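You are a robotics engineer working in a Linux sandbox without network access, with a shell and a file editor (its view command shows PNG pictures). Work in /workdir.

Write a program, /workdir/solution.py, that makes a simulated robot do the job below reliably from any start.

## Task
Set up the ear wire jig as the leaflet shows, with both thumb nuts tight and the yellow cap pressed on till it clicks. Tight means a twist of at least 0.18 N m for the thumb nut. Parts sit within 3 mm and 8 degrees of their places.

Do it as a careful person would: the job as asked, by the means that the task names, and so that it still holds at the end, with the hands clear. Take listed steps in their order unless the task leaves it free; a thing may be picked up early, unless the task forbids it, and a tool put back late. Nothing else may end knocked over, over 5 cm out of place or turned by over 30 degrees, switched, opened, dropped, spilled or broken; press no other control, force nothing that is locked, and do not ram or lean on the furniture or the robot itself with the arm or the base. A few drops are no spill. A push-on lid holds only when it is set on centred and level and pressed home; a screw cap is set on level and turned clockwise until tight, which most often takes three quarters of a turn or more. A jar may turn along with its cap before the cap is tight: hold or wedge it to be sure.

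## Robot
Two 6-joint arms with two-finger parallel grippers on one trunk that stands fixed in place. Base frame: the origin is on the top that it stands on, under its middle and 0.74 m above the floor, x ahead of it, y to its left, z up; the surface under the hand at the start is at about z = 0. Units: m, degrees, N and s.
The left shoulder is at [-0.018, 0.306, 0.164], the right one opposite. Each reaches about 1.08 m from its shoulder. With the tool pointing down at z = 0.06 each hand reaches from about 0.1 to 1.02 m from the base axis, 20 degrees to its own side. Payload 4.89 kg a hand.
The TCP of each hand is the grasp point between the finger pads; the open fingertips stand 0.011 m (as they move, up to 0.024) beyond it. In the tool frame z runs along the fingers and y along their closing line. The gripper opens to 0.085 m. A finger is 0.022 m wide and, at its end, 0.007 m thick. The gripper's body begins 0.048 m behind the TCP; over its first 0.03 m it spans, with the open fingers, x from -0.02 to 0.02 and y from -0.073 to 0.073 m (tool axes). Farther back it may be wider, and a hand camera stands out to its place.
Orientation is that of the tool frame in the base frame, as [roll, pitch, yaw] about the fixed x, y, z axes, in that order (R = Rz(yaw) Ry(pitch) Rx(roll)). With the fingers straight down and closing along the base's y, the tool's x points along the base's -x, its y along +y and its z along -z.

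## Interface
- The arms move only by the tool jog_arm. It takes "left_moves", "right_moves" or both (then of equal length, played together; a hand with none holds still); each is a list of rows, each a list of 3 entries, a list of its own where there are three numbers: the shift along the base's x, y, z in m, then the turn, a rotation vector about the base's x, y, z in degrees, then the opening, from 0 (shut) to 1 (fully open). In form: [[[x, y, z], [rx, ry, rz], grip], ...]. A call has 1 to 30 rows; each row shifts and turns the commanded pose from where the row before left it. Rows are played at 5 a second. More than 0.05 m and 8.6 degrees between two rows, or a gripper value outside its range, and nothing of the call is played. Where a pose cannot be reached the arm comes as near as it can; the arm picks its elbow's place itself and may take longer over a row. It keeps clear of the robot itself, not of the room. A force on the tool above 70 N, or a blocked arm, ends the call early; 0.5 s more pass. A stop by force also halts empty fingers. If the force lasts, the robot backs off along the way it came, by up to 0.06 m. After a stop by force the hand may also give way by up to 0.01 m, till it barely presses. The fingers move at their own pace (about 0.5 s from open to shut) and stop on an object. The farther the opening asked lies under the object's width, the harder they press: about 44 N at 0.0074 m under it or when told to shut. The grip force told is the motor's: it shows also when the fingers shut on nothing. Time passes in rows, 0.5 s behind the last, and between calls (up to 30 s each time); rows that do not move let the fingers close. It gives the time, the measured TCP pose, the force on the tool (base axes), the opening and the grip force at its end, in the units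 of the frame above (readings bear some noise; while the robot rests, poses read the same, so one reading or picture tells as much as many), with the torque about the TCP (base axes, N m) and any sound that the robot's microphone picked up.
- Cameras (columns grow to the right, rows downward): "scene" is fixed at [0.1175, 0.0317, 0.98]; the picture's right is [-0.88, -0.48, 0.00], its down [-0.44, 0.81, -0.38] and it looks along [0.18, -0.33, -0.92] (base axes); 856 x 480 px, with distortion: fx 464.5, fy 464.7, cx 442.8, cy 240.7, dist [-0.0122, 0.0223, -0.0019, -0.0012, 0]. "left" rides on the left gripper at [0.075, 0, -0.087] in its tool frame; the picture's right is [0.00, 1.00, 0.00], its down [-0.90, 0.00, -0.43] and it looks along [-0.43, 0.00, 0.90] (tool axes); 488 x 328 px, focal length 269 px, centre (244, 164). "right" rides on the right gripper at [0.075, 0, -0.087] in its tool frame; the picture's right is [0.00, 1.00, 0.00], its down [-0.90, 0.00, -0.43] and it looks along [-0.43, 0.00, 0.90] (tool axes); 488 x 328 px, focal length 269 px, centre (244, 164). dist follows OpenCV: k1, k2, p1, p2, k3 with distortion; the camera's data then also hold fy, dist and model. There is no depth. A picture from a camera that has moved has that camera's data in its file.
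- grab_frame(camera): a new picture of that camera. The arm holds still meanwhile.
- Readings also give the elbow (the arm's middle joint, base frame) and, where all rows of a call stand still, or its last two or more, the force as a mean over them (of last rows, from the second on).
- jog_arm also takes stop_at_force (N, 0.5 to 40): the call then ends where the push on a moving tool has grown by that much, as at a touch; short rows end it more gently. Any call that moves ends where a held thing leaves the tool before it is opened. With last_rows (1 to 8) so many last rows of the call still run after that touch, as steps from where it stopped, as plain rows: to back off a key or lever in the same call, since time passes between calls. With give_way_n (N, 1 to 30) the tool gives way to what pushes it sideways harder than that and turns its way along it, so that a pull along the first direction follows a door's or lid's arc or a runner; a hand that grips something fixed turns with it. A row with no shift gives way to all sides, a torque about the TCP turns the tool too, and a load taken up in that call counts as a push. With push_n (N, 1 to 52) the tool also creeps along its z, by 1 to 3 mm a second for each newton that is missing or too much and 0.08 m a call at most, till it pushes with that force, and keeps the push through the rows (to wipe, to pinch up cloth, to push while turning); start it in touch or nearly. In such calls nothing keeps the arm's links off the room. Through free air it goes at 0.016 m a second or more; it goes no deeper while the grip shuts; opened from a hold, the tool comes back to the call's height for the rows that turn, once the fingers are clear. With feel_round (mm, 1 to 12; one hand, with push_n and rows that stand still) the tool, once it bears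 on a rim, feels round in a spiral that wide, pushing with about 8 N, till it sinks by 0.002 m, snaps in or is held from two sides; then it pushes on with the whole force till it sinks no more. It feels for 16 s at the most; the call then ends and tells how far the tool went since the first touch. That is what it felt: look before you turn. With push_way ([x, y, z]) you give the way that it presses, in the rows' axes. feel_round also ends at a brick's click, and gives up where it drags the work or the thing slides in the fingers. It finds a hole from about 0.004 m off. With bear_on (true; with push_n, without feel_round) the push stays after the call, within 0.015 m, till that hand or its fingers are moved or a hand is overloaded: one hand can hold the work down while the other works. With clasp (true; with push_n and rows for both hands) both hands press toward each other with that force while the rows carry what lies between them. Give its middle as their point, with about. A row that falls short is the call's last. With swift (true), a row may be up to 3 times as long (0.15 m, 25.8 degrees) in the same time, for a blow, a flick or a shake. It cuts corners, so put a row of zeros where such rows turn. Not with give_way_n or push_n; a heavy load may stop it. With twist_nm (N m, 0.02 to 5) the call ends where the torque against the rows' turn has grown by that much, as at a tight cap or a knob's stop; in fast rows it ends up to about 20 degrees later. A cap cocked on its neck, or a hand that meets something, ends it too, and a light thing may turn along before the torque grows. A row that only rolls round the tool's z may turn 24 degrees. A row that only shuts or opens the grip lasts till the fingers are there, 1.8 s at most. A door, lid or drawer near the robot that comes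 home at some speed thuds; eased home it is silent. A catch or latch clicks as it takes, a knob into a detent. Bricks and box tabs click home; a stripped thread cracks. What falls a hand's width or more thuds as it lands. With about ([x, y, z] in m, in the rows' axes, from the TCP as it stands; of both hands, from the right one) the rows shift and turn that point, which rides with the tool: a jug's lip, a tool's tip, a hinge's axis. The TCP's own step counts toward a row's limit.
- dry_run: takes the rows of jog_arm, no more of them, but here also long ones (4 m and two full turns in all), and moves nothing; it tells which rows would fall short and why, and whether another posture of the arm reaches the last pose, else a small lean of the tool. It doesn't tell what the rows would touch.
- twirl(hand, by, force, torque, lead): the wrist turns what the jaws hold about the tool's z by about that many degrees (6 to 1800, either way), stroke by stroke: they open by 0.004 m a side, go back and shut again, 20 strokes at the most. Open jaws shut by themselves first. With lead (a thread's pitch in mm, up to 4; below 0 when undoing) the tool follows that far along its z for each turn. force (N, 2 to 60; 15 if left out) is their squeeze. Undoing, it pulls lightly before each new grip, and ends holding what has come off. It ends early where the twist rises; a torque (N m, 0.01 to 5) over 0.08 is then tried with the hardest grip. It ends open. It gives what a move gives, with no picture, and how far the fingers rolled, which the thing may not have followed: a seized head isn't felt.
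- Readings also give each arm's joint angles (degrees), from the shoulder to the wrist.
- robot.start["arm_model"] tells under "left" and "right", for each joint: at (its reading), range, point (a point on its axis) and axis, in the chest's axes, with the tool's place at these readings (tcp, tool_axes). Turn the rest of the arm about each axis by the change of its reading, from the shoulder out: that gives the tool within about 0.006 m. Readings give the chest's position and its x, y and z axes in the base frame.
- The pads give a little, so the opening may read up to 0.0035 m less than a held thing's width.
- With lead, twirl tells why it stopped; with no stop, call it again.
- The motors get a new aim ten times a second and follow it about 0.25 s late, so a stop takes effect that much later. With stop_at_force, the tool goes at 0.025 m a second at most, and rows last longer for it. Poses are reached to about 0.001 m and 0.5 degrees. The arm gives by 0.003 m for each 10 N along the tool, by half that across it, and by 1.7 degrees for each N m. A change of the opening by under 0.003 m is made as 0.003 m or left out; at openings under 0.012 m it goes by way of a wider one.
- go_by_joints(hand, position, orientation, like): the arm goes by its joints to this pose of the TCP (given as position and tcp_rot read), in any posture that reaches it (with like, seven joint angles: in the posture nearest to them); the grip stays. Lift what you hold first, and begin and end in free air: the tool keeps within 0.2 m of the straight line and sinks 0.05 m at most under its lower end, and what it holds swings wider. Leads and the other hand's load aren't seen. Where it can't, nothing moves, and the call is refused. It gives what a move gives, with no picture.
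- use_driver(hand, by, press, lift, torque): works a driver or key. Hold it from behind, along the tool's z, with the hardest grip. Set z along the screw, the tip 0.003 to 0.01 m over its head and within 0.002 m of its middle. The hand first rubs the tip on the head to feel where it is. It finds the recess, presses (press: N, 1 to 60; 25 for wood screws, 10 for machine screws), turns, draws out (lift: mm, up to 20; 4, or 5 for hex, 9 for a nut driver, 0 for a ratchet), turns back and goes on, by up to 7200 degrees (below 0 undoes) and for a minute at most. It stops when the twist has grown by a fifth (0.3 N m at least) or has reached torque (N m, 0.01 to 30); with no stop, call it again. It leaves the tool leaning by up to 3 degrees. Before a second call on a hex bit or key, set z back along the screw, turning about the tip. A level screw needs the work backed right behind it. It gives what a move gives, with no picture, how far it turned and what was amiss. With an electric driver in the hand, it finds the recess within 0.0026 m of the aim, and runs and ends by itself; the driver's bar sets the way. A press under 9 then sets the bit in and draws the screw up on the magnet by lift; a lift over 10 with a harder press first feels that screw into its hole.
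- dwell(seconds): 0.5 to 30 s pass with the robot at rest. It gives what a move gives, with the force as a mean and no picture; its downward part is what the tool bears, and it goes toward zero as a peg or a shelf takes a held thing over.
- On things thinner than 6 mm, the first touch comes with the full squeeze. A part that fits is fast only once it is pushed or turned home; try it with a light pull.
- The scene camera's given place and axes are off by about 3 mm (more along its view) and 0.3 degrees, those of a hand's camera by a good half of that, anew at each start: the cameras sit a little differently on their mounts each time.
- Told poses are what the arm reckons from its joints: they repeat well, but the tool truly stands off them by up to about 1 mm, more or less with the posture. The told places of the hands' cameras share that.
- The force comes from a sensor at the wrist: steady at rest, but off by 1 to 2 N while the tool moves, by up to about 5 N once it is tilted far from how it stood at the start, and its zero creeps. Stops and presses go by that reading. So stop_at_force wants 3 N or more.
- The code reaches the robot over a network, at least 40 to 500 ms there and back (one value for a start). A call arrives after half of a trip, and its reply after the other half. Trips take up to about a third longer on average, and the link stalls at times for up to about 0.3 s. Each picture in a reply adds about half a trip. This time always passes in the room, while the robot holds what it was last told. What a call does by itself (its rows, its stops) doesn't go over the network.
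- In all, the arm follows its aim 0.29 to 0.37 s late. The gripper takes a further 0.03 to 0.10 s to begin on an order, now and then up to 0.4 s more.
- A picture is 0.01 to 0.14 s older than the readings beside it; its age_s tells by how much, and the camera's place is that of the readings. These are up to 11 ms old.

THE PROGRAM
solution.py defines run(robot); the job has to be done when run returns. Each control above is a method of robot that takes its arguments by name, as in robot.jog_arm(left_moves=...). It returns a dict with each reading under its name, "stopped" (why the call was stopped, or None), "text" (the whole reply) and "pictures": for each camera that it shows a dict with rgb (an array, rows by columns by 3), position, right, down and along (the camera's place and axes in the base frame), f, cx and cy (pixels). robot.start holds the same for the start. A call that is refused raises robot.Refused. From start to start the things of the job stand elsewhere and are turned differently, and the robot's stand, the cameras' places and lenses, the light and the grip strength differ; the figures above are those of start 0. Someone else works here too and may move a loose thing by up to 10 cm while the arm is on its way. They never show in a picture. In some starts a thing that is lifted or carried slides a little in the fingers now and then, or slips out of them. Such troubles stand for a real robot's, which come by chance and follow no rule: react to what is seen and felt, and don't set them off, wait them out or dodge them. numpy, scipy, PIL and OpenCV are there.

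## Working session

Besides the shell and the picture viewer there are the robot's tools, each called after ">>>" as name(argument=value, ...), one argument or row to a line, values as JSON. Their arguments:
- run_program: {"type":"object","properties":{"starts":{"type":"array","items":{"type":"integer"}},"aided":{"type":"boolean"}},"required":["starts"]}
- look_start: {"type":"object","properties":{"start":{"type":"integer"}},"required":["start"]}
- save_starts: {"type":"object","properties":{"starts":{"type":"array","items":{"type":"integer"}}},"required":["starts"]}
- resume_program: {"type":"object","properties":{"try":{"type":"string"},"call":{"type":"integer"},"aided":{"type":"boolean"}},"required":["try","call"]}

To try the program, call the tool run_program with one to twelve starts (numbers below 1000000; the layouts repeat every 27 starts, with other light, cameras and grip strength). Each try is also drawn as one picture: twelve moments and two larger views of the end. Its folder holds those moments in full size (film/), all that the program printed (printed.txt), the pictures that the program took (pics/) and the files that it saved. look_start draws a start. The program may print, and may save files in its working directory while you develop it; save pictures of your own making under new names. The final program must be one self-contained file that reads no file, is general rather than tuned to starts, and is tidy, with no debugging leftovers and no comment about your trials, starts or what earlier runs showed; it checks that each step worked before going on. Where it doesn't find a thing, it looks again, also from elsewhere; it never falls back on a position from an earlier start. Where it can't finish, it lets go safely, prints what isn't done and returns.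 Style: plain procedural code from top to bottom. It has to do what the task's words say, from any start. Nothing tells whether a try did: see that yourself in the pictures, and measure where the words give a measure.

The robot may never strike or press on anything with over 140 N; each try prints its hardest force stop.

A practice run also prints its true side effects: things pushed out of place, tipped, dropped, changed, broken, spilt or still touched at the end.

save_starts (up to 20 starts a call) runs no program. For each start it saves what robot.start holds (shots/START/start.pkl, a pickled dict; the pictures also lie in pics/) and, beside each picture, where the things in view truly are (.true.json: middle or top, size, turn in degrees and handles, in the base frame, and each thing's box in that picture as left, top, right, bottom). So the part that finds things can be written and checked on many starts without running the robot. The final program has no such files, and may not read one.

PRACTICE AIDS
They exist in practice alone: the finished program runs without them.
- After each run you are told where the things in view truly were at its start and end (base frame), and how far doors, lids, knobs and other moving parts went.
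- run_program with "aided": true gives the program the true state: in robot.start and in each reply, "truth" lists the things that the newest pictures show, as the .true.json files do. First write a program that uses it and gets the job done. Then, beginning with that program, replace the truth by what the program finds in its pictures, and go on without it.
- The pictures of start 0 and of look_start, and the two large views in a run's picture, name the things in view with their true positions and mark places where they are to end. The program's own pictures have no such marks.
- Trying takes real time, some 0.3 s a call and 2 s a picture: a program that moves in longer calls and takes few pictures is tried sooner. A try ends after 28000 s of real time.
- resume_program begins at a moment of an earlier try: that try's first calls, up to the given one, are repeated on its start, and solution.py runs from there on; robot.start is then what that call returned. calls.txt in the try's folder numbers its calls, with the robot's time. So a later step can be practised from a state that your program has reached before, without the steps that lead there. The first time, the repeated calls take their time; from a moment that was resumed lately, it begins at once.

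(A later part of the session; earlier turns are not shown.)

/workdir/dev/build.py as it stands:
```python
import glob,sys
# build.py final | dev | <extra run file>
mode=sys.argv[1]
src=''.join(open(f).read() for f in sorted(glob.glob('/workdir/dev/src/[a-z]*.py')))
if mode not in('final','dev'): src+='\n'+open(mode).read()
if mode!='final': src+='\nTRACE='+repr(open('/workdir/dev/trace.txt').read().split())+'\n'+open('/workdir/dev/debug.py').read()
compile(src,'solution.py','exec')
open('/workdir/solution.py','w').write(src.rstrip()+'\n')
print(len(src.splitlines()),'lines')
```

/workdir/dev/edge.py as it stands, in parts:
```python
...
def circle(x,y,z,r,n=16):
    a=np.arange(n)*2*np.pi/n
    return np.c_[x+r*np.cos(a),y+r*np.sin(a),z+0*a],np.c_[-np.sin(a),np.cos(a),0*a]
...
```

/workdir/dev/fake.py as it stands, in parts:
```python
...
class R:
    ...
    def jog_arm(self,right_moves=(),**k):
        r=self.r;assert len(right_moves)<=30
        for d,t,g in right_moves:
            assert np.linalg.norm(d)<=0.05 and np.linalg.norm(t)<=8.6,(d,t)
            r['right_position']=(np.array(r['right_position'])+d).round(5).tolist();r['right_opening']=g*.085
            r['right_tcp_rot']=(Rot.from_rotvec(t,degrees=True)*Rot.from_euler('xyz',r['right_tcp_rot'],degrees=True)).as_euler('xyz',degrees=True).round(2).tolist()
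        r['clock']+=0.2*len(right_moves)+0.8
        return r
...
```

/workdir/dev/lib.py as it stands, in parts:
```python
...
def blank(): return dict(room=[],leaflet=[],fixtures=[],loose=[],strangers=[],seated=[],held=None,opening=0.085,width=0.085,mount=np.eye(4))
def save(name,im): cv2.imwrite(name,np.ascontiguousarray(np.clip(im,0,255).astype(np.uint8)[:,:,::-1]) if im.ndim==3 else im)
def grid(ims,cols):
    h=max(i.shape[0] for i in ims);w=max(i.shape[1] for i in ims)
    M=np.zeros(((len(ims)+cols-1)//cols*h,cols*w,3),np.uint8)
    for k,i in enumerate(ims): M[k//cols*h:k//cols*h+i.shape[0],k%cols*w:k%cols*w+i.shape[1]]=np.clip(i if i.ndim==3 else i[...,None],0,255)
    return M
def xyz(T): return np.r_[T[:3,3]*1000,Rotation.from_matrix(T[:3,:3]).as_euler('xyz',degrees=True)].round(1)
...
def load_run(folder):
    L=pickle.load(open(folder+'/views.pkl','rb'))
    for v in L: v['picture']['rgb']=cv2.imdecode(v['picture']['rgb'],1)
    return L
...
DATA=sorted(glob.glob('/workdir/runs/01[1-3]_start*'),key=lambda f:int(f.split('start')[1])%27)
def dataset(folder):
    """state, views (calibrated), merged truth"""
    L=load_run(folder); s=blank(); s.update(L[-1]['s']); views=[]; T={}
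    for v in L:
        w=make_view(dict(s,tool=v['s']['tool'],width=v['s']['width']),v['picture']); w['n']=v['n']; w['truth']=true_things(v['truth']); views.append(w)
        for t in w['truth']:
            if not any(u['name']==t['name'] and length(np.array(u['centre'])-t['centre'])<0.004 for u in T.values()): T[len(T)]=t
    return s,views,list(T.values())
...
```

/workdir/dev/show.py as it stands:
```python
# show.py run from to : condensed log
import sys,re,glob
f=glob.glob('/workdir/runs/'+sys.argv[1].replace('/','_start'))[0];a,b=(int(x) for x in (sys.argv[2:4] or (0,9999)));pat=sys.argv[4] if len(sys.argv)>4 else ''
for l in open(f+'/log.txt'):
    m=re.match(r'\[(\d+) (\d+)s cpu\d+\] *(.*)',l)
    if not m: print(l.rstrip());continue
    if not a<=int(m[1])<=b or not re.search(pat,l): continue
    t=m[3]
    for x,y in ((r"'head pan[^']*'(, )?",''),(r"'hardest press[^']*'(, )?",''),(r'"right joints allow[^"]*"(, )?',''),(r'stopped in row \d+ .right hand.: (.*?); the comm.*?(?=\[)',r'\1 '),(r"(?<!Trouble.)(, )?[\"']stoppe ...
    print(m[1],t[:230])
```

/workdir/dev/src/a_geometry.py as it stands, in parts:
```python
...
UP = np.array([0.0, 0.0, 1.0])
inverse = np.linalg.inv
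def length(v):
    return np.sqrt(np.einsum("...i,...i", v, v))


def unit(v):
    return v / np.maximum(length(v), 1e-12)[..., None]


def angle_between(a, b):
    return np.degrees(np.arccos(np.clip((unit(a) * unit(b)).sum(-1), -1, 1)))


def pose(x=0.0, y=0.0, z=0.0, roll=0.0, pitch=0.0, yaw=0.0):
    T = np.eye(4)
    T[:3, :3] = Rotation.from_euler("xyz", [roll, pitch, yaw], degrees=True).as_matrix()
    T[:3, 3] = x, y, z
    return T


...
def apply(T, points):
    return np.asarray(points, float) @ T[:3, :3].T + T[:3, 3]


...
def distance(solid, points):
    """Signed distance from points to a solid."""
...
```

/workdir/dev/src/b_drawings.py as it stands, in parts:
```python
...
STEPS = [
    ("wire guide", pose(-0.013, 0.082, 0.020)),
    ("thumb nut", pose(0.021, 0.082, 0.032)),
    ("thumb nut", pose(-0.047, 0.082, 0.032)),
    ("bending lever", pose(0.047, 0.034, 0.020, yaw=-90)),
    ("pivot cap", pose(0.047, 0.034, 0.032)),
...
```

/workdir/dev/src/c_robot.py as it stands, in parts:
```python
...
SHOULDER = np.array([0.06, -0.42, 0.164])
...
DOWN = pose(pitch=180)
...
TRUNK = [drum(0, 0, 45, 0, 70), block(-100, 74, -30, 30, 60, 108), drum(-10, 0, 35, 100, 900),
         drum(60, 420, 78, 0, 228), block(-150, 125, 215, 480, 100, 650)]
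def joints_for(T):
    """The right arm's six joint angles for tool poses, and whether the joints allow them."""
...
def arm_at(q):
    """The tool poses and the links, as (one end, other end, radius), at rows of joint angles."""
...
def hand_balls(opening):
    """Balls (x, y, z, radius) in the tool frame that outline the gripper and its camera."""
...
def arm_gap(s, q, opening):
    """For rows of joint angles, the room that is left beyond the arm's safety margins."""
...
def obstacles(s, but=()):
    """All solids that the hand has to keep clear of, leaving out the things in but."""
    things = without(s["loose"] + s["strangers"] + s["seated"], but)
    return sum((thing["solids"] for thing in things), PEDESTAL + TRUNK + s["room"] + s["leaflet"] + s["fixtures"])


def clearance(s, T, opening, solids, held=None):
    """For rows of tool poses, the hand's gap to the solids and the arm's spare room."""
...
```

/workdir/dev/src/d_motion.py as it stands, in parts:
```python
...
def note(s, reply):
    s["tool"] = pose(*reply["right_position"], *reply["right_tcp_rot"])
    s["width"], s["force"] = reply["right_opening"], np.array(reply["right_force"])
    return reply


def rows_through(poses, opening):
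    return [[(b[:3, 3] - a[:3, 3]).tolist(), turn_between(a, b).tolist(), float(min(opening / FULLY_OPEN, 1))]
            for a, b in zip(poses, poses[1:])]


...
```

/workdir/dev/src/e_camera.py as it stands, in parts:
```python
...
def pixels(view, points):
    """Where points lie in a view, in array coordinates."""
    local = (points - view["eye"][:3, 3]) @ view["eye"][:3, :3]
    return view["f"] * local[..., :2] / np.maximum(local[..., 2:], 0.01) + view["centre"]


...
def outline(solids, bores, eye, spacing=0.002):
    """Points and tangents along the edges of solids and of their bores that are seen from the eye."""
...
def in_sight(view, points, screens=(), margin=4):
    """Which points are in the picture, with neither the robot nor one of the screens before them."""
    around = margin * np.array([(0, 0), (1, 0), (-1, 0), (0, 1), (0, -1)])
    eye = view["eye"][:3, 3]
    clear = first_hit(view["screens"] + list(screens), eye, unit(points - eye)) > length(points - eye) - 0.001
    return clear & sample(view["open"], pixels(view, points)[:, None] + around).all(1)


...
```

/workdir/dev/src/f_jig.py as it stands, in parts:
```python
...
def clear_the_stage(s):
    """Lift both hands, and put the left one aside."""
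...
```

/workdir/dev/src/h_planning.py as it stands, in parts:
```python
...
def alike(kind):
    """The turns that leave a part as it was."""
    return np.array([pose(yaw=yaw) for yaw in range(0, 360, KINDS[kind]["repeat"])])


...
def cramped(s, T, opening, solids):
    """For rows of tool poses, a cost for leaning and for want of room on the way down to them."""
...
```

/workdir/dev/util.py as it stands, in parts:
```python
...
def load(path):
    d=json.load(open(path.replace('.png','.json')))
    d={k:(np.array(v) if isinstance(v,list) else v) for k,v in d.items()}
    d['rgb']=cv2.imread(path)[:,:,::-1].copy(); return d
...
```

View /workdir/runs/014_start54/film.png

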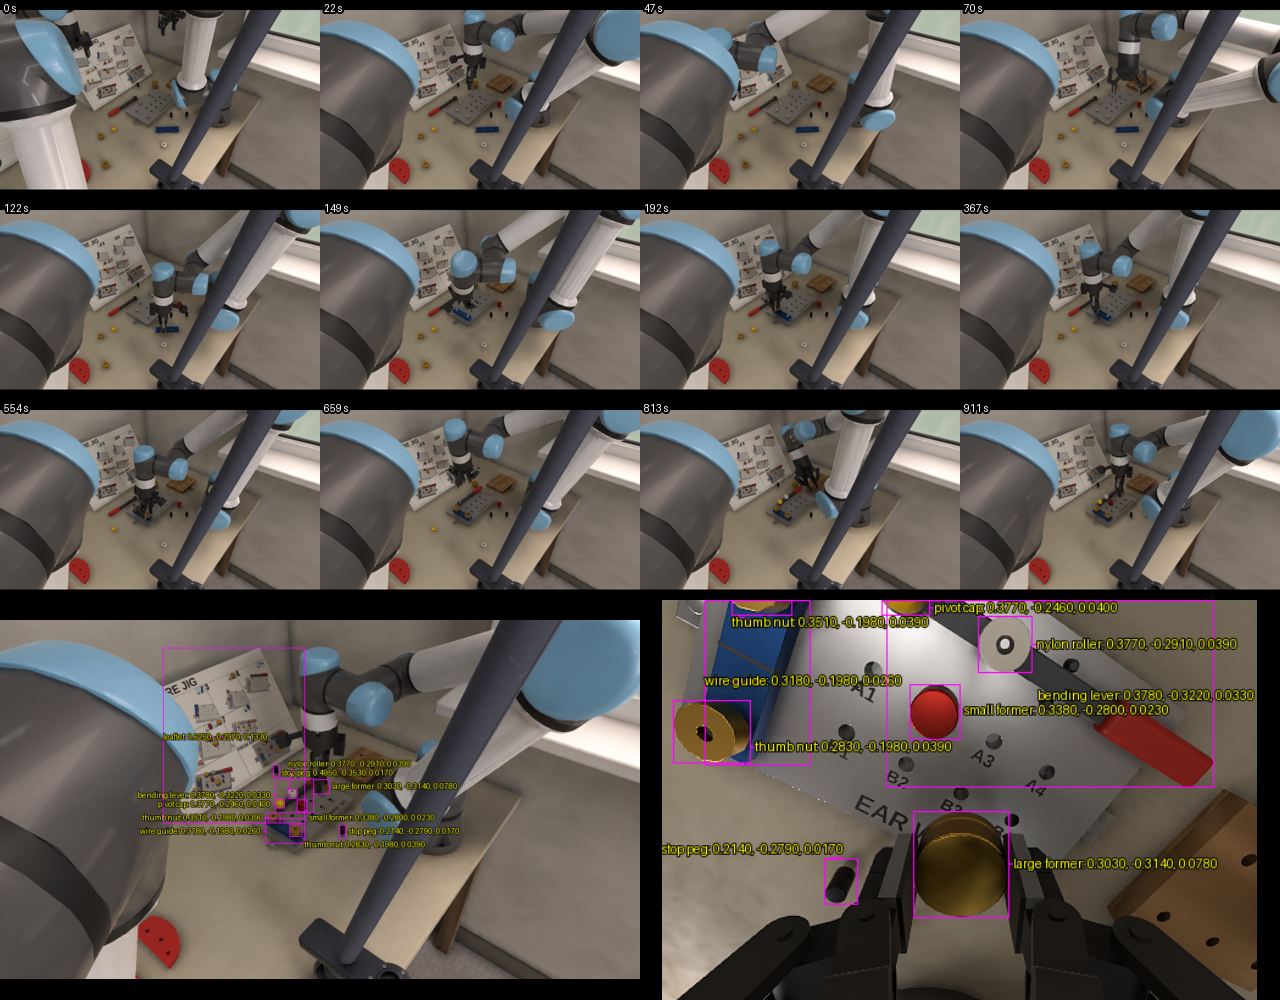

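```bash
cd /workdir && cat > /tmp/a.py <<'E'
exec(open('/workdir/dev/lib.py').read())
C=[]
for f in DATA+sorted(glob.glob('/workdir/runs/014_*')):
    s,V,_=dataset(f);c=apply(s['jig'],[-.208,-.197,.291])
    for v in V:
        l=(c-v['eye'][:3,3])@v['eye'][:3,:3];p=pixels(v,c)
        if l[2]>0.03 and 20<p[0]<468 and 20<p[1]<308 and in_sight(v,c[None])[0]: C.append((f[-7:],v,s,c))
print(len(C))
dirs=[unit(v['eye'][:3,3]-c) for _,v,s,c in C];pick=[0]
while len(pick)<min(6,len(C)): pick.append(int(np.argmax([min(angle_between(d,dirs[j]) for j in pick) for d in dirs])))
ims=[]
for i in pick:
    n,v,s,c=C[i];im=np.ascontiguousarray(v['image'].astype(np.uint8));P,_=outline([s['room'][3]],[],v['eye'][:3,3],0.012)
    P=P[((P-v['eye'][:3,3])@v['eye'][:3,2])>0.02]
    for q in pixels(v,P): cv2.circle(im,(int(q[0]),int(q[1])),1,(255,0,0),-1)
    ims.append(im);print(n,v['n'],apply(inverse(s['jig']),v['eye'][:3,3]).round(3))
save('/tmp/m.png',grid(ims,3))
E
OMP_NUM_THREADS=1 python /tmp/a.py
```

```text
0Traceback (most recent call last):
  File "/tmp/a.py", line 13, in <module>
    n,v,s,c=C[i];im=np.ascontiguousarray(v['image'].astype(np.uint8));P,_=outline([s['room'][3]],[],v['eye'][:3,3],0.012)
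            ~^^^
IndexError: list index out of range
```

View /tmp/m.png

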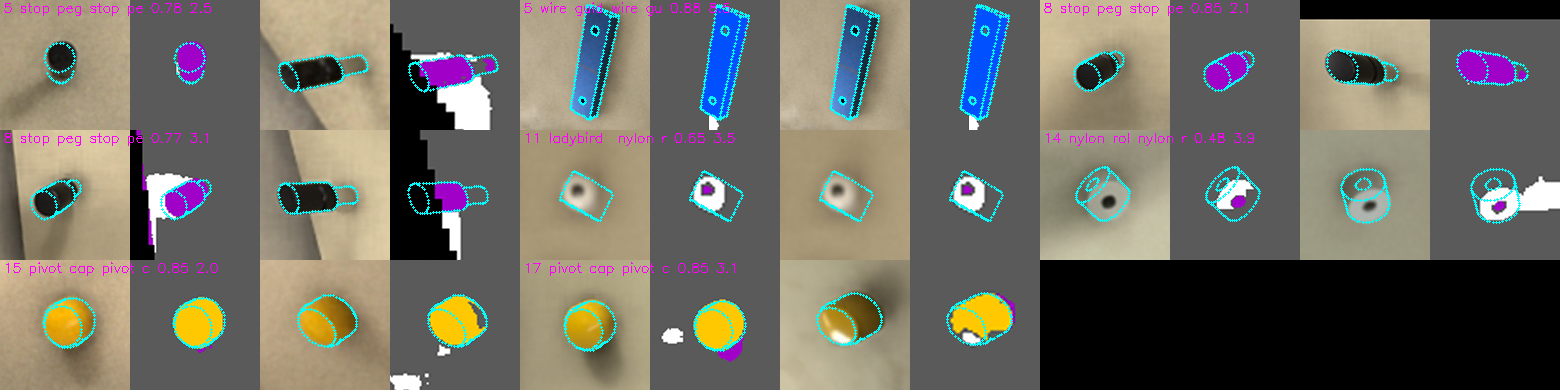

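```bash
cd /workdir && cat > /tmp/a.py <<'E'
exec(open('/workdir/dev/lib.py').read())
TR=pickle.load(open('/workdir/dev/truth27.pkl','rb'))
ims=[]
for k in (0,10,2,22):
    st=pickle.load(open(f'shots/{k}/start.pkl','rb'));p=st['pictures']['scene'];s=TR[k][0]
    R=np.c_[p['right'],p['down'],p['along']];e=np.array(p['position'])
    P,_=outline([s['room'][3]],[],e,0.02);P=P[P[:,0]>-0.5]
    K=np.array([[p['f'],0,p['cx']],[0,p.get('fy',p['f']),p['cy']],[0,0,1]])
    q=cv2.projectPoints((P-e)@R,np.zeros(3),np.zeros(3),K,np.array(p['dist'],float))[0][:,0]
    im=cv2.resize(p['rgb'],None,fx=2,fy=2,interpolation=cv2.INTER_CUBIC)
    for a in q*2: cv2.circle(im,(int(a[0]),int(a[1])),2,(255,0,0),-1)
    ims.append(im[:450,960:]);print(k,e)
save('/tmp/m.png',grid(ims,2))
E
OMP_NUM_THREADS=1 python /tmp/a.py
```

```text
0 [0.1175 0.0317 0.98  ]
10 [-0.1266  0.291   0.6518]
2 [ 0.0776 -0.4371  1.1103]
22 [-0.1421 -0.0613  0.8448]
```

View /tmp/m.png

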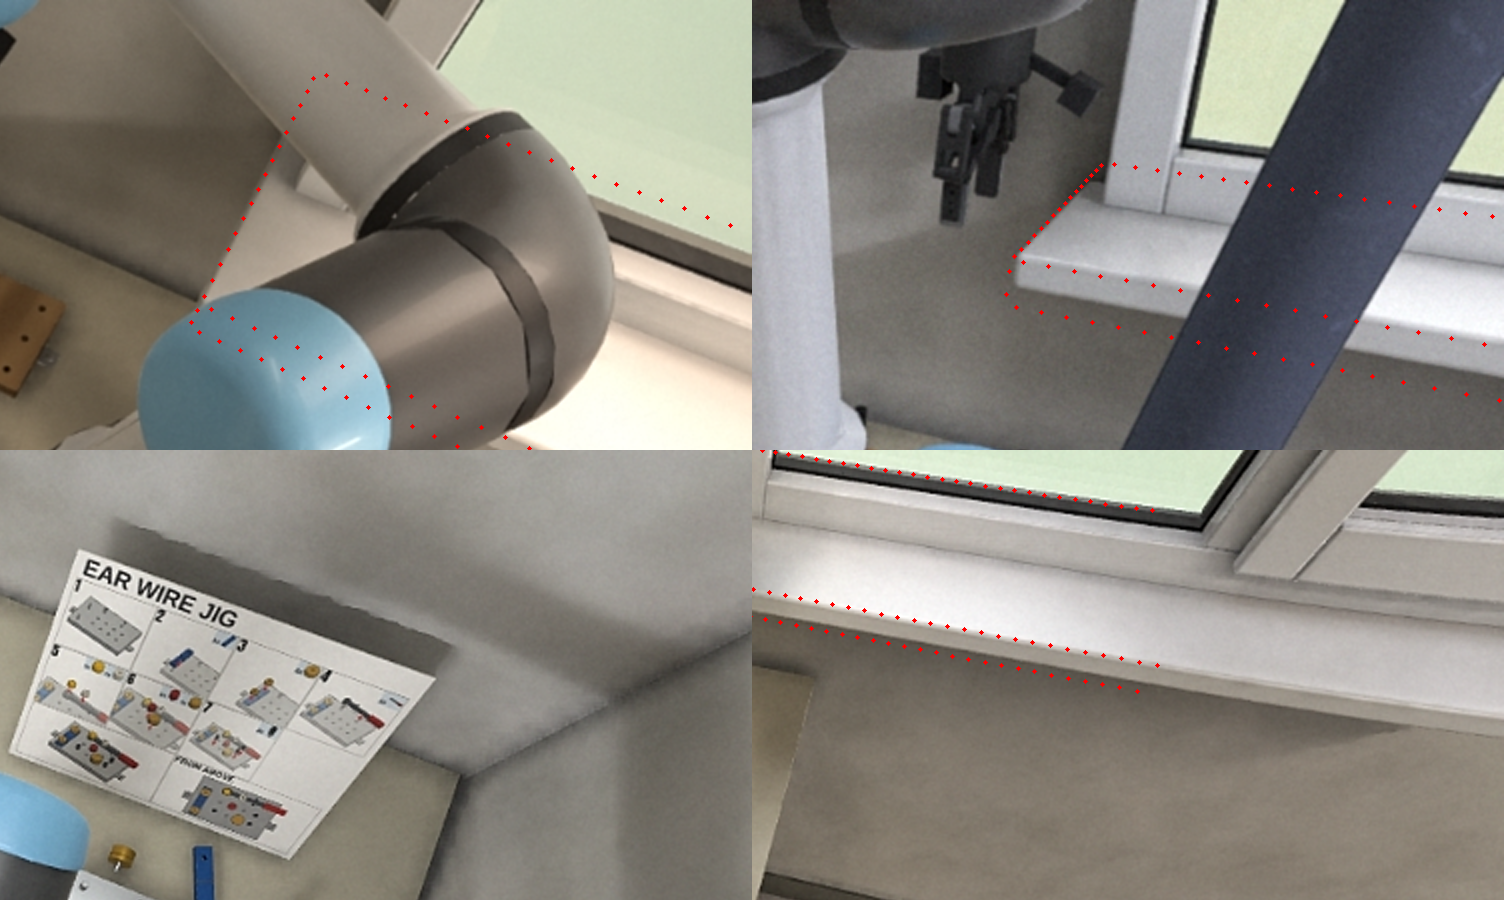

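```bash
cd /workdir && grep -h -m3 "  dry" runs/014_start73/log.txt | cut -c1-400; grep -h "  dry" runs/*/log.txt | sed 's/.*dry//; s/[0-9.]\+/N/g' | sort | uniq -c | sort -rn | head -5 | cut -c1-260; ls dev runs | tr '\n' ' '; n=$(grep -m1 "  dry" runs/014_start73/log.txt | sed 's/^\[\([0-9]*\).*/\1/'); python dev/show.py 014/73 $((n-8)) $((n+6))
```

```text
[297 825s cpu135]   dry  m and 0.0 degrees; no clear posture reaches the last pose from here; it does with the tool turned by [-11.0, -4.0, -9.0] degrees about the base axes)
[320 892s cpu173]   dry  m and 0.0 degrees; no clear posture reaches the last pose from here; it does with the tool turned by [-11.0, -4.0, -9.0] degrees about the base axes)
[343 959s cpu209]   dry  m and 0.0 degrees; no clear posture reaches the last pose from here; it does with the tool turned by [-11.0, -4.0, -9.0] degrees about the base axes)
      7   m and N degrees; no clear posture reaches the last pose from here; it does with the tool turned by [-N, -N, -N] degrees about the base axes)
dev: base.py build.py cal19.npy close.sh collect.py debug.py dry.py ed.py edge.py fake.py lib.py m1.png m2.png meas1.py meas2.py meas3.py meas4.py mk_truth.py mont.py names.py probe.py show.py src t_close.py t_plan.py t_survey.py tab.py trace.txt truth27.pkl util.py  runs: 003_start2 004_start0 005_start19 006_start0 007_start19 008_start19 009_start4 010_start4 011_start1 011_start11 011_start22 012_start27 012_start29 012_start30 012_start31 012_start32 012_start33 012_start34 012_start35 012_start36 012_start37 012_start39 012_start40 013_start41 013_start42 013_start43 013_start44 013_start45 013_start46 013_start47 013_start48 013_start50 013_start51 013_start52 013_start53 014_start54 014_start56 014_start73 289 find [small former]  -> {small former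 [248 -51.8 10.7 179.9 90 -60.4] score: .8364}
291 j 12  [.2229 -.0081 .0811] [-180 30 120] F [-.2 -.9 2] w .0316 .1 
293 j 2  [.2288 -.0193 .0593] [-179.9 30 120] F [-.4 -.7 1.9] w .0316 0 
294 j 9 {saf: 5} [.2289 -.0193 .029] [-180 30 120] F [-.1 -.9 1.8] w .0316 .1 
294 feel_down [[229 -19.2 29.2 -180 30 119.9] 0 5]  -> -.0002
295 j 1  [.2289 -.0193 .029] [-180 30 120] F [-.1 -1.1 2] w .0216 21.1 
296 j 6  [.2228 -.0087 .0804] [-180 30 120] F [-.3 -1.2 .6] w .0216 21.2 
296 take [{small former [248 -51.8 10.7 179.9 90 -60.4] score: .8364} list14]  -> {cost: 7.048 tool: [229.1 -18.8 29.2 -180 30 119.8] width: .022 opening: .032 goals: arr(24 4 4)}
297 dry  m and 0 degrees; no clear posture reaches the last pose from here; it does with the tool turned by [-11 -4 -9] degrees about the base axes)
297 !! insert Trouble(the small former cannot be brought to its seat as it is held)
298 dwell 0 {seconds: 1} [.2231 -.0088 .0805] [-180 30 120] F [-.3 -1.1 .8] w .0216 21.7  
299 j 6  [.2161 .0021 .1316] [-179.9 30 120] F [-.2 -1.3 .8] w .0216 21 
301 j 6  [.2228 -.0089 .0808] [-180 30 120] F [-.6 -.9 1.6] w .0216 21.3 
302 j 2  [.23 -.0198 .059] [-180 30 120] F [-.7 -.9 1.7] w .0216 21.6 
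303 j 19 {saf: 4} [.23 -.0196 .0291] [-180 30 120] F [-.5 -1 2.3] w .0216 21.2 TOUCH [
303 feel_down [[229.3 -20.3 29.1 180 30 120] .02 4]  -> -0
```

```bash
cd /workdir && cat > /tmp/a.py <<'E'
exec(open('/workdir/dev/lib.py').read())
L=load_run('runs/014_start73');v=[v for v in L if v['n']==292][0];s=blank();s.update(v['s']);s.update(v['things'])
G=inverse(pose(.2291,-.0188,.0292,-180,30,119.8))@pose(.248,-.0518,.0107,179.9,90,-60.4)
P=s['jig']@STEPS[6][1]@alike('small former')@inverse(G);c=cramped(s,P,0.028,obstacles(s))
for i in np.flatnonzero(np.isfinite(c)):
    q=joints_for(P[i])[0];print(xyz(P[i]),c[i],np.degrees(q).round(1),clearance(s,P[i:i+1],0.028,obstacles(s)))
    for a,b,r in arm_at(q)[1]: print(a,b,r)
E
OMP_NUM_THREADS=1 python /tmp/a.py; cat dev/dry.py | head -30
```

```text
[ 325.4 -317.    44.   179.8  -60.   -44.9] 3.218871027609424 [  36.1   32.4  159.6  206.7  148.9 -107.3] (array([0.0024]), array([0.0053]))
[ 0.06  -0.42   0.164] [-0.0331 -0.2923  0.164 ] 0.06
[-0.0213 -0.3085  0.164 ] [ 0.1625 -0.1745  0.523 ] 0.05
[ 0.232  -0.2698  0.523 ] [ 0.1554 -0.1648  0.523 ] 0.06
[ 0.2438 -0.286   0.523 ] [ 0.1783 -0.3337  0.1395] 0.042
[ 0.1889 -0.3482  0.1395] [ 0.0994 -0.2254  0.1395] 0.044
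[ 0.0853 -0.2357  0.1349] [ 0.1775 -0.1685  0.165 ] 0.043
[ 0.1653 -0.1562  0.175 ] [ 0.2386 -0.2298  0.115 ] 0.042
import glob,pickle,re
for f in sorted(glob.glob('/workdir/dev/src/[a-c]*.py')): exec(open(f).read())
out=pickle.load(open('/workdir/runs/010_start4/dry.pkl','rb'))
s=dict(room=[],leaflet=[],fixtures=[])
print(out[0][2][:300])
L=[]
for A,B,t,pole in out:
    m=re.search(r'short: rows? (\d+)',t); k=int(m.group(1))-4 if m else 27
    Ts=np.array([shifted(A,(B[:3,3]-A[:3,3])*i/26) for i in range(28)]);q,ok=joints_for(Ts);g=arm_gap(s,q)
    hb=hand_balls(0.085);h=gap_to_solids(carried(Ts,hb),hb[:,3],TRUNK)
    bad=~ok|(g<0)|(h<0.002);mine=int(np.argmax(bad)) if bad.any() else 27
    why=re.search(r'\(row \d+: ([^;]*)',t)
    L.append(k-mine)
    if k-mine<0 or pole and k>0: print(pole,k,mine,ok[k],(g[k]*1000).round(),(h[k]*1000).round(),A[2,3],why and why.group(1)[-30:])
print(L)
```

```bash
cd /workdir && cat > dev/probe.py <<'E'
def run(robot):
    import pickle
    s=dict(robot=robot,room=[],leaflet=[],fixtures=[],loose=[],strangers=[],seated=[],held=None,opening=0.028,mount=np.eye(4))
    note(s,robot.start); s['aim']=s['tool']
    clear_the_stage(s)
    r=robot.jog_arm(left_moves=[[[0,0,0.04],[0,0,0],0]]*3);left=pose(*r['left_position'],*r['left_tcp_rot'])
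    dry=robot._r.dry_run
    q=np.radians([50,65,25,90,90,0]);T,L=arm_at(q);q0=joints_for(s['aim'])[0]
    there=list(arm_at(np.linspace(q0,q,6))[0][1:])
    first=L[3][1];ahead=unit(L[3][1]-L[3][0]);side=np.cross(UP,ahead);out=[]
    spots=[(a,0) for a in (-.392,-.3,-.2,-.1,-.05,0,.02,.04,.06,.08,.1)]+[(0,b) for b in (-.1,-.08,-.06,-.04,-.02,.04,.07,.1,.134,.16,.19)]+[(a,.134) for a in(-.06,-.03,.05,.1,.13,.16)]
    for a,b in spots:
        p=first+a*ahead+b*side;P=[pose(*p+h*UP,yaw=50 if b in(0,.134) else -40)@DOWN for h in np.r_[0.16,np.linspace(0.13,-0.008,24)]]
        t=dry(right_moves=rows_through([s['aim']]+there+[T]*25,0.028),left_moves=rows_through([left]*6+P,0))['text'];out.append((a,b,t))
    rng=np.random.default_rng(0);rays=[]
    while len(rays)<260:
        b=rng.uniform(np.radians([-40,-35,145,40,20,-165]),np.radians([45,50,172,240,160,165]));a=b.copy();a[2]-=np.radians(26)
        A,B=arm_at(np.array([a,b]))[0]
        if not(0.02<B[2,3]<0.12 and B[2,2]<-0.25) or arm_gap(s,a[None],0.028)[0]<0.01: continue
        P=list(arm_at(np.linspace(q0,a,6))[0][1:])+list(arm_at(np.linspace(a,b,26))[0][1:])
        try: rays.append((a,b,dry(right_moves=rows_through([s['aim']]+P,0.028))['text']))
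        except robot.Refused: pass
    pickle.dump((out,rays),open('dry.pkl','wb'))
E
python dev/build.py dev/probe.py
```

```text
1453 lines
```

>>> run_program(
  starts=[4],
  aided=true,
)

```text
start 4: the program ran to its end; ended at 60 s after 291 calls; force stops 0; side effects: none; picture: runs/015_start4/film.png
truly, at the start (base frame, m): large former middle [0.097, -0.696, 0.017], turned -119.0 degrees; small former middle [0.463, -0.469, 0.017], turned -93.0 degrees; stop peg middle [0.367, -0.719, 0.006], turned 0.0 degrees; stop peg middle [0.43, -0.583, 0.006], turned 89.0 degrees; wire guide middle [0.326, -0.359, 0.006], turned -138.0 degrees; bending lever middle [0.163, -0.594, 0.013], turned -88.0 degrees; nylon roller middle [0.48, -0.558, 0.007], turned 76.0 degrees; thumb nut middle [0.219, -0.281, 0.008], turned -149.0 degrees; pivot cap middle [0.195, -0.213, 0.008], turned -140.0 degrees; ladybird collar middle [0.426, -0.07, 0.006], turned -90.0 degrees; left wing case middle [0.312, -0.067, 0.006], turned -90.0 degrees; ladybird spot middle [0.491, -0.04, 0.007], turned 90.0 degrees; ladybird spot middle [0.491, -0.092, 0.007], turned 90.0 degrees; right wing case middle [0.312, -0.163, 0.006], turned -90.0 degrees; ladybird head middle [0.427, -0.175, 0.006], turned -90.0 degrees; ladybird eye middle [0.491, -0.144, 0.007], turned 90.0 degrees
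truly, at the end (base frame, m): large former middle [0.097, -0.696, 0.017], turned -119.0 degrees; small former middle [0.463, -0.469, 0.017], turned -93.0 degrees; stop peg middle [0.367, -0.719, 0.006], turned 0.0 degrees; stop peg middle [0.43, -0.583, 0.006], turned 89.0 degrees; wire guide middle [0.326, -0.359, 0.006], turned -138.0 degrees; bending lever middle [0.163, -0.594, 0.013], turned -88.0 degrees; nylon roller middle [0.48, -0.558, 0.007], turned 76.0 degrees; thumb nut middle [0.219, -0.281, 0.008], turned -149.0 degrees; pivot cap middle [0.195, -0.213, 0.008], turned -140.0 degrees
```

```bash
cd /workdir && cat > /tmp/a.py <<'E'
exec(open('/workdir/dev/lib.py').read())
import re
out,rays=pickle.load(open('runs/015_start4/dry.pkl','rb'))
print(out[3][2][:500]);print(rays[0][2][:400])
H=np.r_[0.16,np.linspace(0.13,-0.008,24)]
for a,b,t in out:
    m=re.findall(r'(\w+) hand would fall short: rows? (\d+)',t);print(a,b,[(h[0],int(k),round(H[int(k)-6]*1000-24.5)) for h,k in m],end=' | ')
E
OMP_NUM_THREADS=1 python /tmp/a.py
```

```text
left hand would fall short: row 16, 17, 18, 19, 20, 21, 22, 23, 24, 25, 26, 27, 28, 29, 30 (row 16: the arm would meet the other arm; short by 0.005 m and 0.0 degrees; another posture of the arm reaches the last pose)
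every row is in reach
-0.392 0 [('l', 15, 58)] | -0.3 0 [('l', 15, 58)] | -0.2 0 [('l', 19, 33)] | -0.1 0 [('l', 16, 52)] | -0.05 0 [('l', 15, 58)] | 0 0 [('l', 15, 58)] | 0.02 0 [('l', 16, 52)] | 0.04 0 [('l', 16, 52)] | 0.06 0 [('l', 18, 40)] | 0.08 0 [('l', 23, 10)] | 0.1 0 [] | 0 -0.1 [] | 0 -0.08 [] | 0 -0.06 [('l', 20, 28)] | 0 -0.04 [('l', 17, 46)] | 0 -0.02 [('l', 16, 52)] | 0 0.04 [('l', 16, 52)] | 0 0.07 [('l', 19, 33)] | 0 0.1 [('l', 19, 33)] | 0 0.134 [('l', 19, 33)] | 0 0.16 [('l', 20, 28)] | 0 0.19 [] | -0.06 0.134 [('l', 19, 33)] | -0.03 0.134 [('l', 19, 33)] | 0.05 0.134 [('l', 17, 46)] | 0.1 0.134 [('l', 16, 52)] | 0.13 0.134 [('l', 16, 52)] | 0.16 0.134 [] | 
```

```bash
cd /workdir && cat > /tmp/a.py <<'E'
exec(open('/workdir/dev/lib.py').read())
import re
out,rays=pickle.load(open('runs/015_start4/dry.pkl','rb'))
H=np.r_[0.16,np.linspace(0.13,-0.008,24)]
for a,b,t in out:
    m=re.search(r'\(row (\d+):.*?short by ([\d.]+)',t)
    if m: print(int(a*1000),int(b*1000),round((H[int(m[1])-6]+float(m[2]))*1000-24.5),end=' | ')
print()
sh=np.linspace(0,1,40)[:,None]
def pairs(q):
    L=arm_at(q)[1];P=[a+sh*(b-a) for a,b,r in L];f=unit(L[3][1]-L[3][0]);P.append(L[3][1]-0.06*sh*f)
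    base=np.r_[SHOULDER[:2],0]+sh*[0,0,0.184];d=lambda A,B:round(length(A[:,None]-B).min()*1000)
    hb=hand_balls(0.028);Hd=apply(arm_at(q)[0],hb[:,:3]);dh=lambda B:round((length(Hd[:,None]-B)-hb[:,3:]).min()*1000)
    return [d(P[7],base),d(P[7],P[0]),d(P[4],base),d(P[4],P[0]),d(P[4],P[1]),d(P[5],P[0]),d(P[5],P[1]),d(P[6],base),d(P[6],P[0]),dh(base),dh(P[0])]
free=[];bad=[]
for a,b,t in rays:
    m=re.search(r'\(row (\d+): ([^;]*)',t);Q=np.linspace(a,b,26)
    if not m: free.append(pairs(b)+[-np.degrees(b[2])]);continue
    k=int(m[1])-5
    if k<2: continue
    free.append(pairs(Q[k-1])+[-np.degrees(Q[k-1][2])]);bad.append((m[2],Q[k],pairs(Q[k])))
F=np.array(free);print(len(F),len(bad),F.min(0),np.sort(F,0)[3])
import collections;print(collections.Counter(b[0] for b in bad))
s=blank()
for w,q,p in bad:
    if joints_for(arm_at(q)[0])[1] and arm_gap(s,q[None],0.028)[0]>-0.006: print(w[-12:],np.degrees(q).round(),p,round(arm_gap(s,q[None],0.028)[0]*1000))
E
OMP_NUM_THREADS=1 python /tmp/a.py | head -40
```

```text
-392 0 66 | -300 0 66 | -200 0 42 | -100 0 57 | -50 0 62 | 0 0 62 | 20 0 60 | 40 0 58 | 60 0 47 | 80 0 16 | 0 -60 32 | 0 -40 51 | 0 -20 59 | 0 40 57 | 0 70 40 | 0 100 40 | 0 134 40 | 0 160 37 | -60 134 38 | -30 134 42 | 50 134 54 | 100 134 59 | 130 134 59 | 
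259 138 [ 136.      143.      136.      143.      132.      131.      119.      166.      127.       72.       69.     -160.3207] [ 137.     146.     137.     146.     135.     132.     121.     182.     156.      81.      72.    -159.913]
Counter({"the arm would meet the robot's body": 138})
robot's body [ -5.  27. 161. 226.  36.  76.] [138, 138, 138, 138, 127, 125, 120, 244, 218, 325, 232] -2
robot's body [  42.   -4.  160.  159.  139. -117.] [138, 146, 138, 146, 135, 130, 117, 241, 233, 172, 174] 0
robot's body [ 35.  34. 161. 232. 150.  82.] [136, 139, 136, 139, 128, 128, 122, 249, 215, 208, 217] 1
robot's body [  34.    5.  160.  193.  148. -123.] [138, 144, 139, 144, 132, 126, 117, 256, 242, 203, 203] -1
robot's body [  31.   29.  161.  223.  135. -106.] [141, 142, 141, 142, 131, 128, 122, 262, 223, 226, 240] 1
robot's body [-25.  15. 160. 183. 157.  25.] [140, 142, 141, 142, 131, 124, 115, 249, 242, 157, 167] -3
robot's body [ 21.   6. 160. 195. 136. -79.] [144, 149, 144, 149, 137, 131, 123, 268, 246, 218, 221] 4
robot's body [-33.  -8. 160. 135. 145. -13.] [138, 148, 139, 148, 136, 137, 120, 212, 206, 106, 106] 0
robot's body [ 42. -29. 153. 135.  38. -44.] [179, 196, 181, 196, 181, 183, 163, 298, 263, 260, 175] 33
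robot's body [  41.   26.  161.  228.  132. -125.] [136, 137, 136, 137, 126, 124, 119, 253, 214, 234, 238] -3
robot's body [-19.  31. 160. 209.  39.  82.] [143, 144, 143, 144, 133, 128, 121, 262, 235, 318, 245] 1
robot's body [ 35.   8. 153.  91.  63.  20.] [185, 192, 188, 192, 177, 192, 169, 226, 157, 159, 88] -2
robot's body [  31.   -1.  160.  189.   48. -137.] [138, 145, 138, 145, 134, 127, 118, 264, 244, 313, 228] 0
robot's body [ -2.  32. 161. 221. 133. -58.] [140, 142, 140, 142, 131, 128, 122, 265, 225, 196, 201] 1
robot's body [ 27. -10. 147.  87.  96. 125.] [221, 234, 227, 237, 216, 236, 207, 223, 186, 109, 84] 1
robot's body [-11. -34. 160. 104. 138. 152.] [131, 147, 131, 147, 136, 145, 126, 161, 151, 80, 90] -4
robot's body [ 24.  11. 160. 182.  49. 141.] [142, 145, 142, 145, 134, 127, 117, 270, 245, 288, 224] 0
robot's body [-15.  27. 160. 225. 127. -37.] [142, 142, 142, 142, 131, 129, 123, 261, 221, 198, 205] 2
robot's body [-40.  30. 161. 230. 150. -26.] [139, 140, 139, 140, 128, 128, 122, 249, 217, 162, 164] 1
robot's body [ 12.  10. 159. 202. 124. -67.] [146, 150, 147, 150, 138, 133, 125, 274, 243, 222, 222] 6
robot's body [  31.    2.  151.   95.   81. -121.] [200, 209, 204, 210, 193, 208, 183, 223, 176, 141, 83] -1
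robot's body [-15. -27. 159. 132. 110.  55.] [135, 150, 135, 150, 138, 139, 122, 220, 197, 143, 133] -6
robot's body [ 10.  -1. 160. 150.  32. 124.] [140, 147, 140, 147, 136, 132, 118, 265, 231, 281, 192] 1
robot's body [-30. -31. 149.  80.  70. 139.] [202, 220, 206, 222, 203, 221, 196, 226, 156, 164, 78] -6
robot's body [  9.  30. 160. 239. 103. -26.] [142, 144, 142, 144, 132, 134, 129, 244, 206, 243, 249] 7
robot's body [-21.   2. 160. 188.  48. 121.] [140, 146, 140, 146, 134, 128, 119, 266, 245, 306, 239] 1
robot's body [ 43.  25. 160. 235.  46. 132.] [143, 143, 143, 143, 132, 133, 127, 238, 212, 325, 253] 6
robot's body [ 32.  23. 160. 206.  54.  57.] [149, 149, 149, 149, 137, 133, 125, 267, 241, 316, 239] 6
robot's body [  25.   -4.  160.  163.  153. -118.] [137, 145, 137, 145, 134, 129, 116, 239, 236, 175, 176] -1
robot's body [ 25.  -6. 160. 129.  32. -21.] [138, 146, 138, 146, 135, 137, 120, 253, 206, 240, 116] 0
robot's body [ 14. -34. 160. 134.  59.  38.] [132, 149, 132, 149, 137, 137, 121, 254, 202, 239, 142] -3
robot's body [ 45. -13. 142. 117.  30. -72.] [244, 259, 253, 265, 239, 254, 223, 355, 317, 312, 238] 33
robot's body [  9.  -6. 159. 139. 135. -49.] [142, 151, 142, 151, 139, 138, 122, 220, 212, 142, 142] 4
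robot's body [-13. -13. 150.  87.  67.  19.] [196, 209, 199, 210, 193, 210, 185, 237, 163, 160, 87] 3
robot's body [ 22.  -4. 160. 150. 134.  55.] [138, 147, 139, 147, 135, 132, 118, 233, 224, 163, 167] 1
robot's body [  -8.   10.  160.  134.  152. -116.] [141, 145, 142, 145, 134, 134, 117, 200, 205, 130, 144] 0
robot's body [ 26.  13. 149. 106.  33.  14.] [215, 221, 220, 223, 204, 217, 191, 306, 249, 280, 189] 1Exception ignored on flushing sys.stdout:
BrokenPipeError: [Errno 32] Broken pipe
```

```bash
cd /workdir
cat > /tmp/b.py <<'E'
exec(open('/workdir/dev/lib.py').read())
import re
out,rays=pickle.load(open('runs/015_start4/dry.pkl','rb'))
sh=np.linspace(0,1,60)[:,None];B=[];F=[]
for a,b,t in rays:
    m=re.search(r'\(row (\d+):.*?short by ([\d.]+) m and ([\d.]+)',t);Q=np.linspace(a,b,26)
    if not m: F.append(b);continue
    k=int(m[1])-5
    if k<2: continue
    q=Q[k].copy();q[2]-=np.radians(float(m[3]));B.append(q);F.append(Q[k-1])
B=np.array(B);F=np.array(F)
E
cat > /tmp/a.py <<'E'
exec(open('/tmp/b.py').read())
D=np.degrees(B);D=D[D[:,2]>157];D=D[np.argsort(D[:,2])]
print(' '.join(f'{d[2]:.1f}({d[1]:.0f},{d[3]:.0f})' for d in D))
E
OMP_NUM_THREADS=1 python /tmp/a.py
```

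```text
158.1(-29,110) 158.3(-33,107) 158.3(-32,117) 158.4(-35,127) 158.4(-19,133) 158.4(-27,132) 158.5(-17,145) 158.5(6,195) 158.5(-23,180) 158.6(-20,133) 158.6(-34,134) 158.6(-1,195) 158.6(-26,136) 158.6(-24,136) 158.6(-34,158) 158.6(-8,135) 158.7(-32,121) 158.7(1,187) 158.7(15,191) 158.7(-1,150) 158.8(-34,104) 158.8(-19,152) 158.8(-4,150) 158.8(-25,86) 158.9(-6,129) 158.9(-32,149) 158.9(-6,145) 158.9(-32,125) 158.9(18,196) 158.9(-3,195) 158.9(-2,146) 159.0(-26,147) 159.0(2,188) 159.0(-15,134) 159.0(-12,181) 159.0(11,182) 159.0(-1,189) 159.1(10,134) 159.1(-2,199) 159.1(-21,175) 159.1(-24,151) 159.1(-19,179) 159.1(17,196) 159.1(-29,147) 159.1(-3,145) 159.1(-29,167) 159.1(-19,118) 159.1(-17,101) 159.2(-16,196) 159.2(-6,139) 159.2(31,209) 159.3(-10,181) 159.3(2,130) 159.3(5,193) 159.3(0,200) 159.3(-21,175) 159.3(12,197) 159.4(14,213) 159.4(-23,98) 159.4(23,221) 159.4(10,202) 159.4(-17,112) 159.4(16,223) 159.4(33,238) 159.4(-15,176) 159.4(13,188) 159.4(1,175) 159.5(-21,111) 159.5(15,183) 159.5(11,213) 159.5(32,221) 159.5(23,206) 159.5(-16,112) 159.5(29,223) 159.6(-9,166) 159.6(8,209) 159.6(18,175) 159.9(30,230) 159.9(-4,159) 160.0(34,232) 160.0(-4,163) 160.1(27,226) 160.3(30,239) 160.3(26,228) 160.4(22,239) 160.4(25,235) 160.4(27,225)
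```

```bash
cd /workdir && cat > /tmp/a.py <<'E'
exec(open('/tmp/b.py').read())
from scipy.optimize import minimize
sh=np.linspace(0,1,25)[:,None];hb=hand_balls(0.028)
NA=['base','housing','up0','up1','up2'];NB=['fat','w1','w2','w3','hand','cam']
def feats(q):
    T,L=arm_at(q);S=lambda a,b:a+sh*(b-a);f=unit(L[3][1]-L[3][0]);u=unit(L[1][1]-L[1][0]);a=L[1][0]
    A=[S(np.r_[SHOULDER[:2],0],SHOULDER),S(*L[0][:2]),S(a,a+0.1*u),S(a+0.1*u,a+0.32*u),S(a+0.32*u,a+0.425*u)]
    H=apply(T,hb[:,:3]);Bs=[(S(L[3][1]-0.075*f,L[3][1]+0.006*f),0.062)]+[(S(*L[i][:2]),L[i][2]) for i in(4,5,6)]+[(H[:-2],hb[:-2,3:]),(H[-2:],hb[-2:,3:])]
    tr=min((distance(t,b)-np.ravel(r)).min() for t in TRUNK for b,r in Bs+[(S(*L[i][:2]),L[i][2]) for i in(1,2,3)])
    return np.array([[(length(b[:,None]-a)-r).min() for a in A] for b,r in Bs])*1000,tr
XB=[feats(q) for q in B];XB=np.array([x for x,t in XB if t>0.015]);XF=np.array([feats(q)[0] for q in F])
lo=XF.min(0);print(NA);print(lo.round())
# blame each boundary pose on the pair nearest to a margin of its least free gap
w=(XB-np.minimum(lo,35)).reshape(len(XB),-1).argmin(1)
for k in np.unique(w): print(NB[k//5],NA[k%5],np.sort(XB.reshape(len(XB),-1)[w==k,k]).round().astype(int))
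E
OMP_NUM_THREADS=1 python /tmp/a.py
```

```text
['base', 'housing', 'up0', 'up1', 'up2']
[[ 80.  81. 114. 112. 199.]
 [ 99.  99.  88.  95. 251.]
 [143.  88.  76.  84. 181.]
 [127.  85.  94.  91. 168.]
 [ 78.  69.  83. 129. 276.]
 [ 80.  72.  78.  90. 266.]]
fat base [79 79 80 81 81 82 82 84 84 85]
w2 up0 [73 74 76 76 77 78 78 78 79 79 79 79 79 79 79 80 80 80 80 80 81 81 81 81 81 81 81 81 81 81 81 82 82 82 82 82 82 82 82 82 83 83 83 83 83 83 83 83 83 84 84 84 84
 84 84 84 84 84 84 85 85 85 85 86 86 86 86 86 87 87 89 91]
hand base [ 77  78  78  80  81  81  81  81  82  84  84  87  90  92  99 101]
hand housing [69 70 71 72 75 75 76 76 77 77 78 78 79 82 85 87 87 89 90 92 92]
cam housing [72 73 73 76 80 85 93 96]
```

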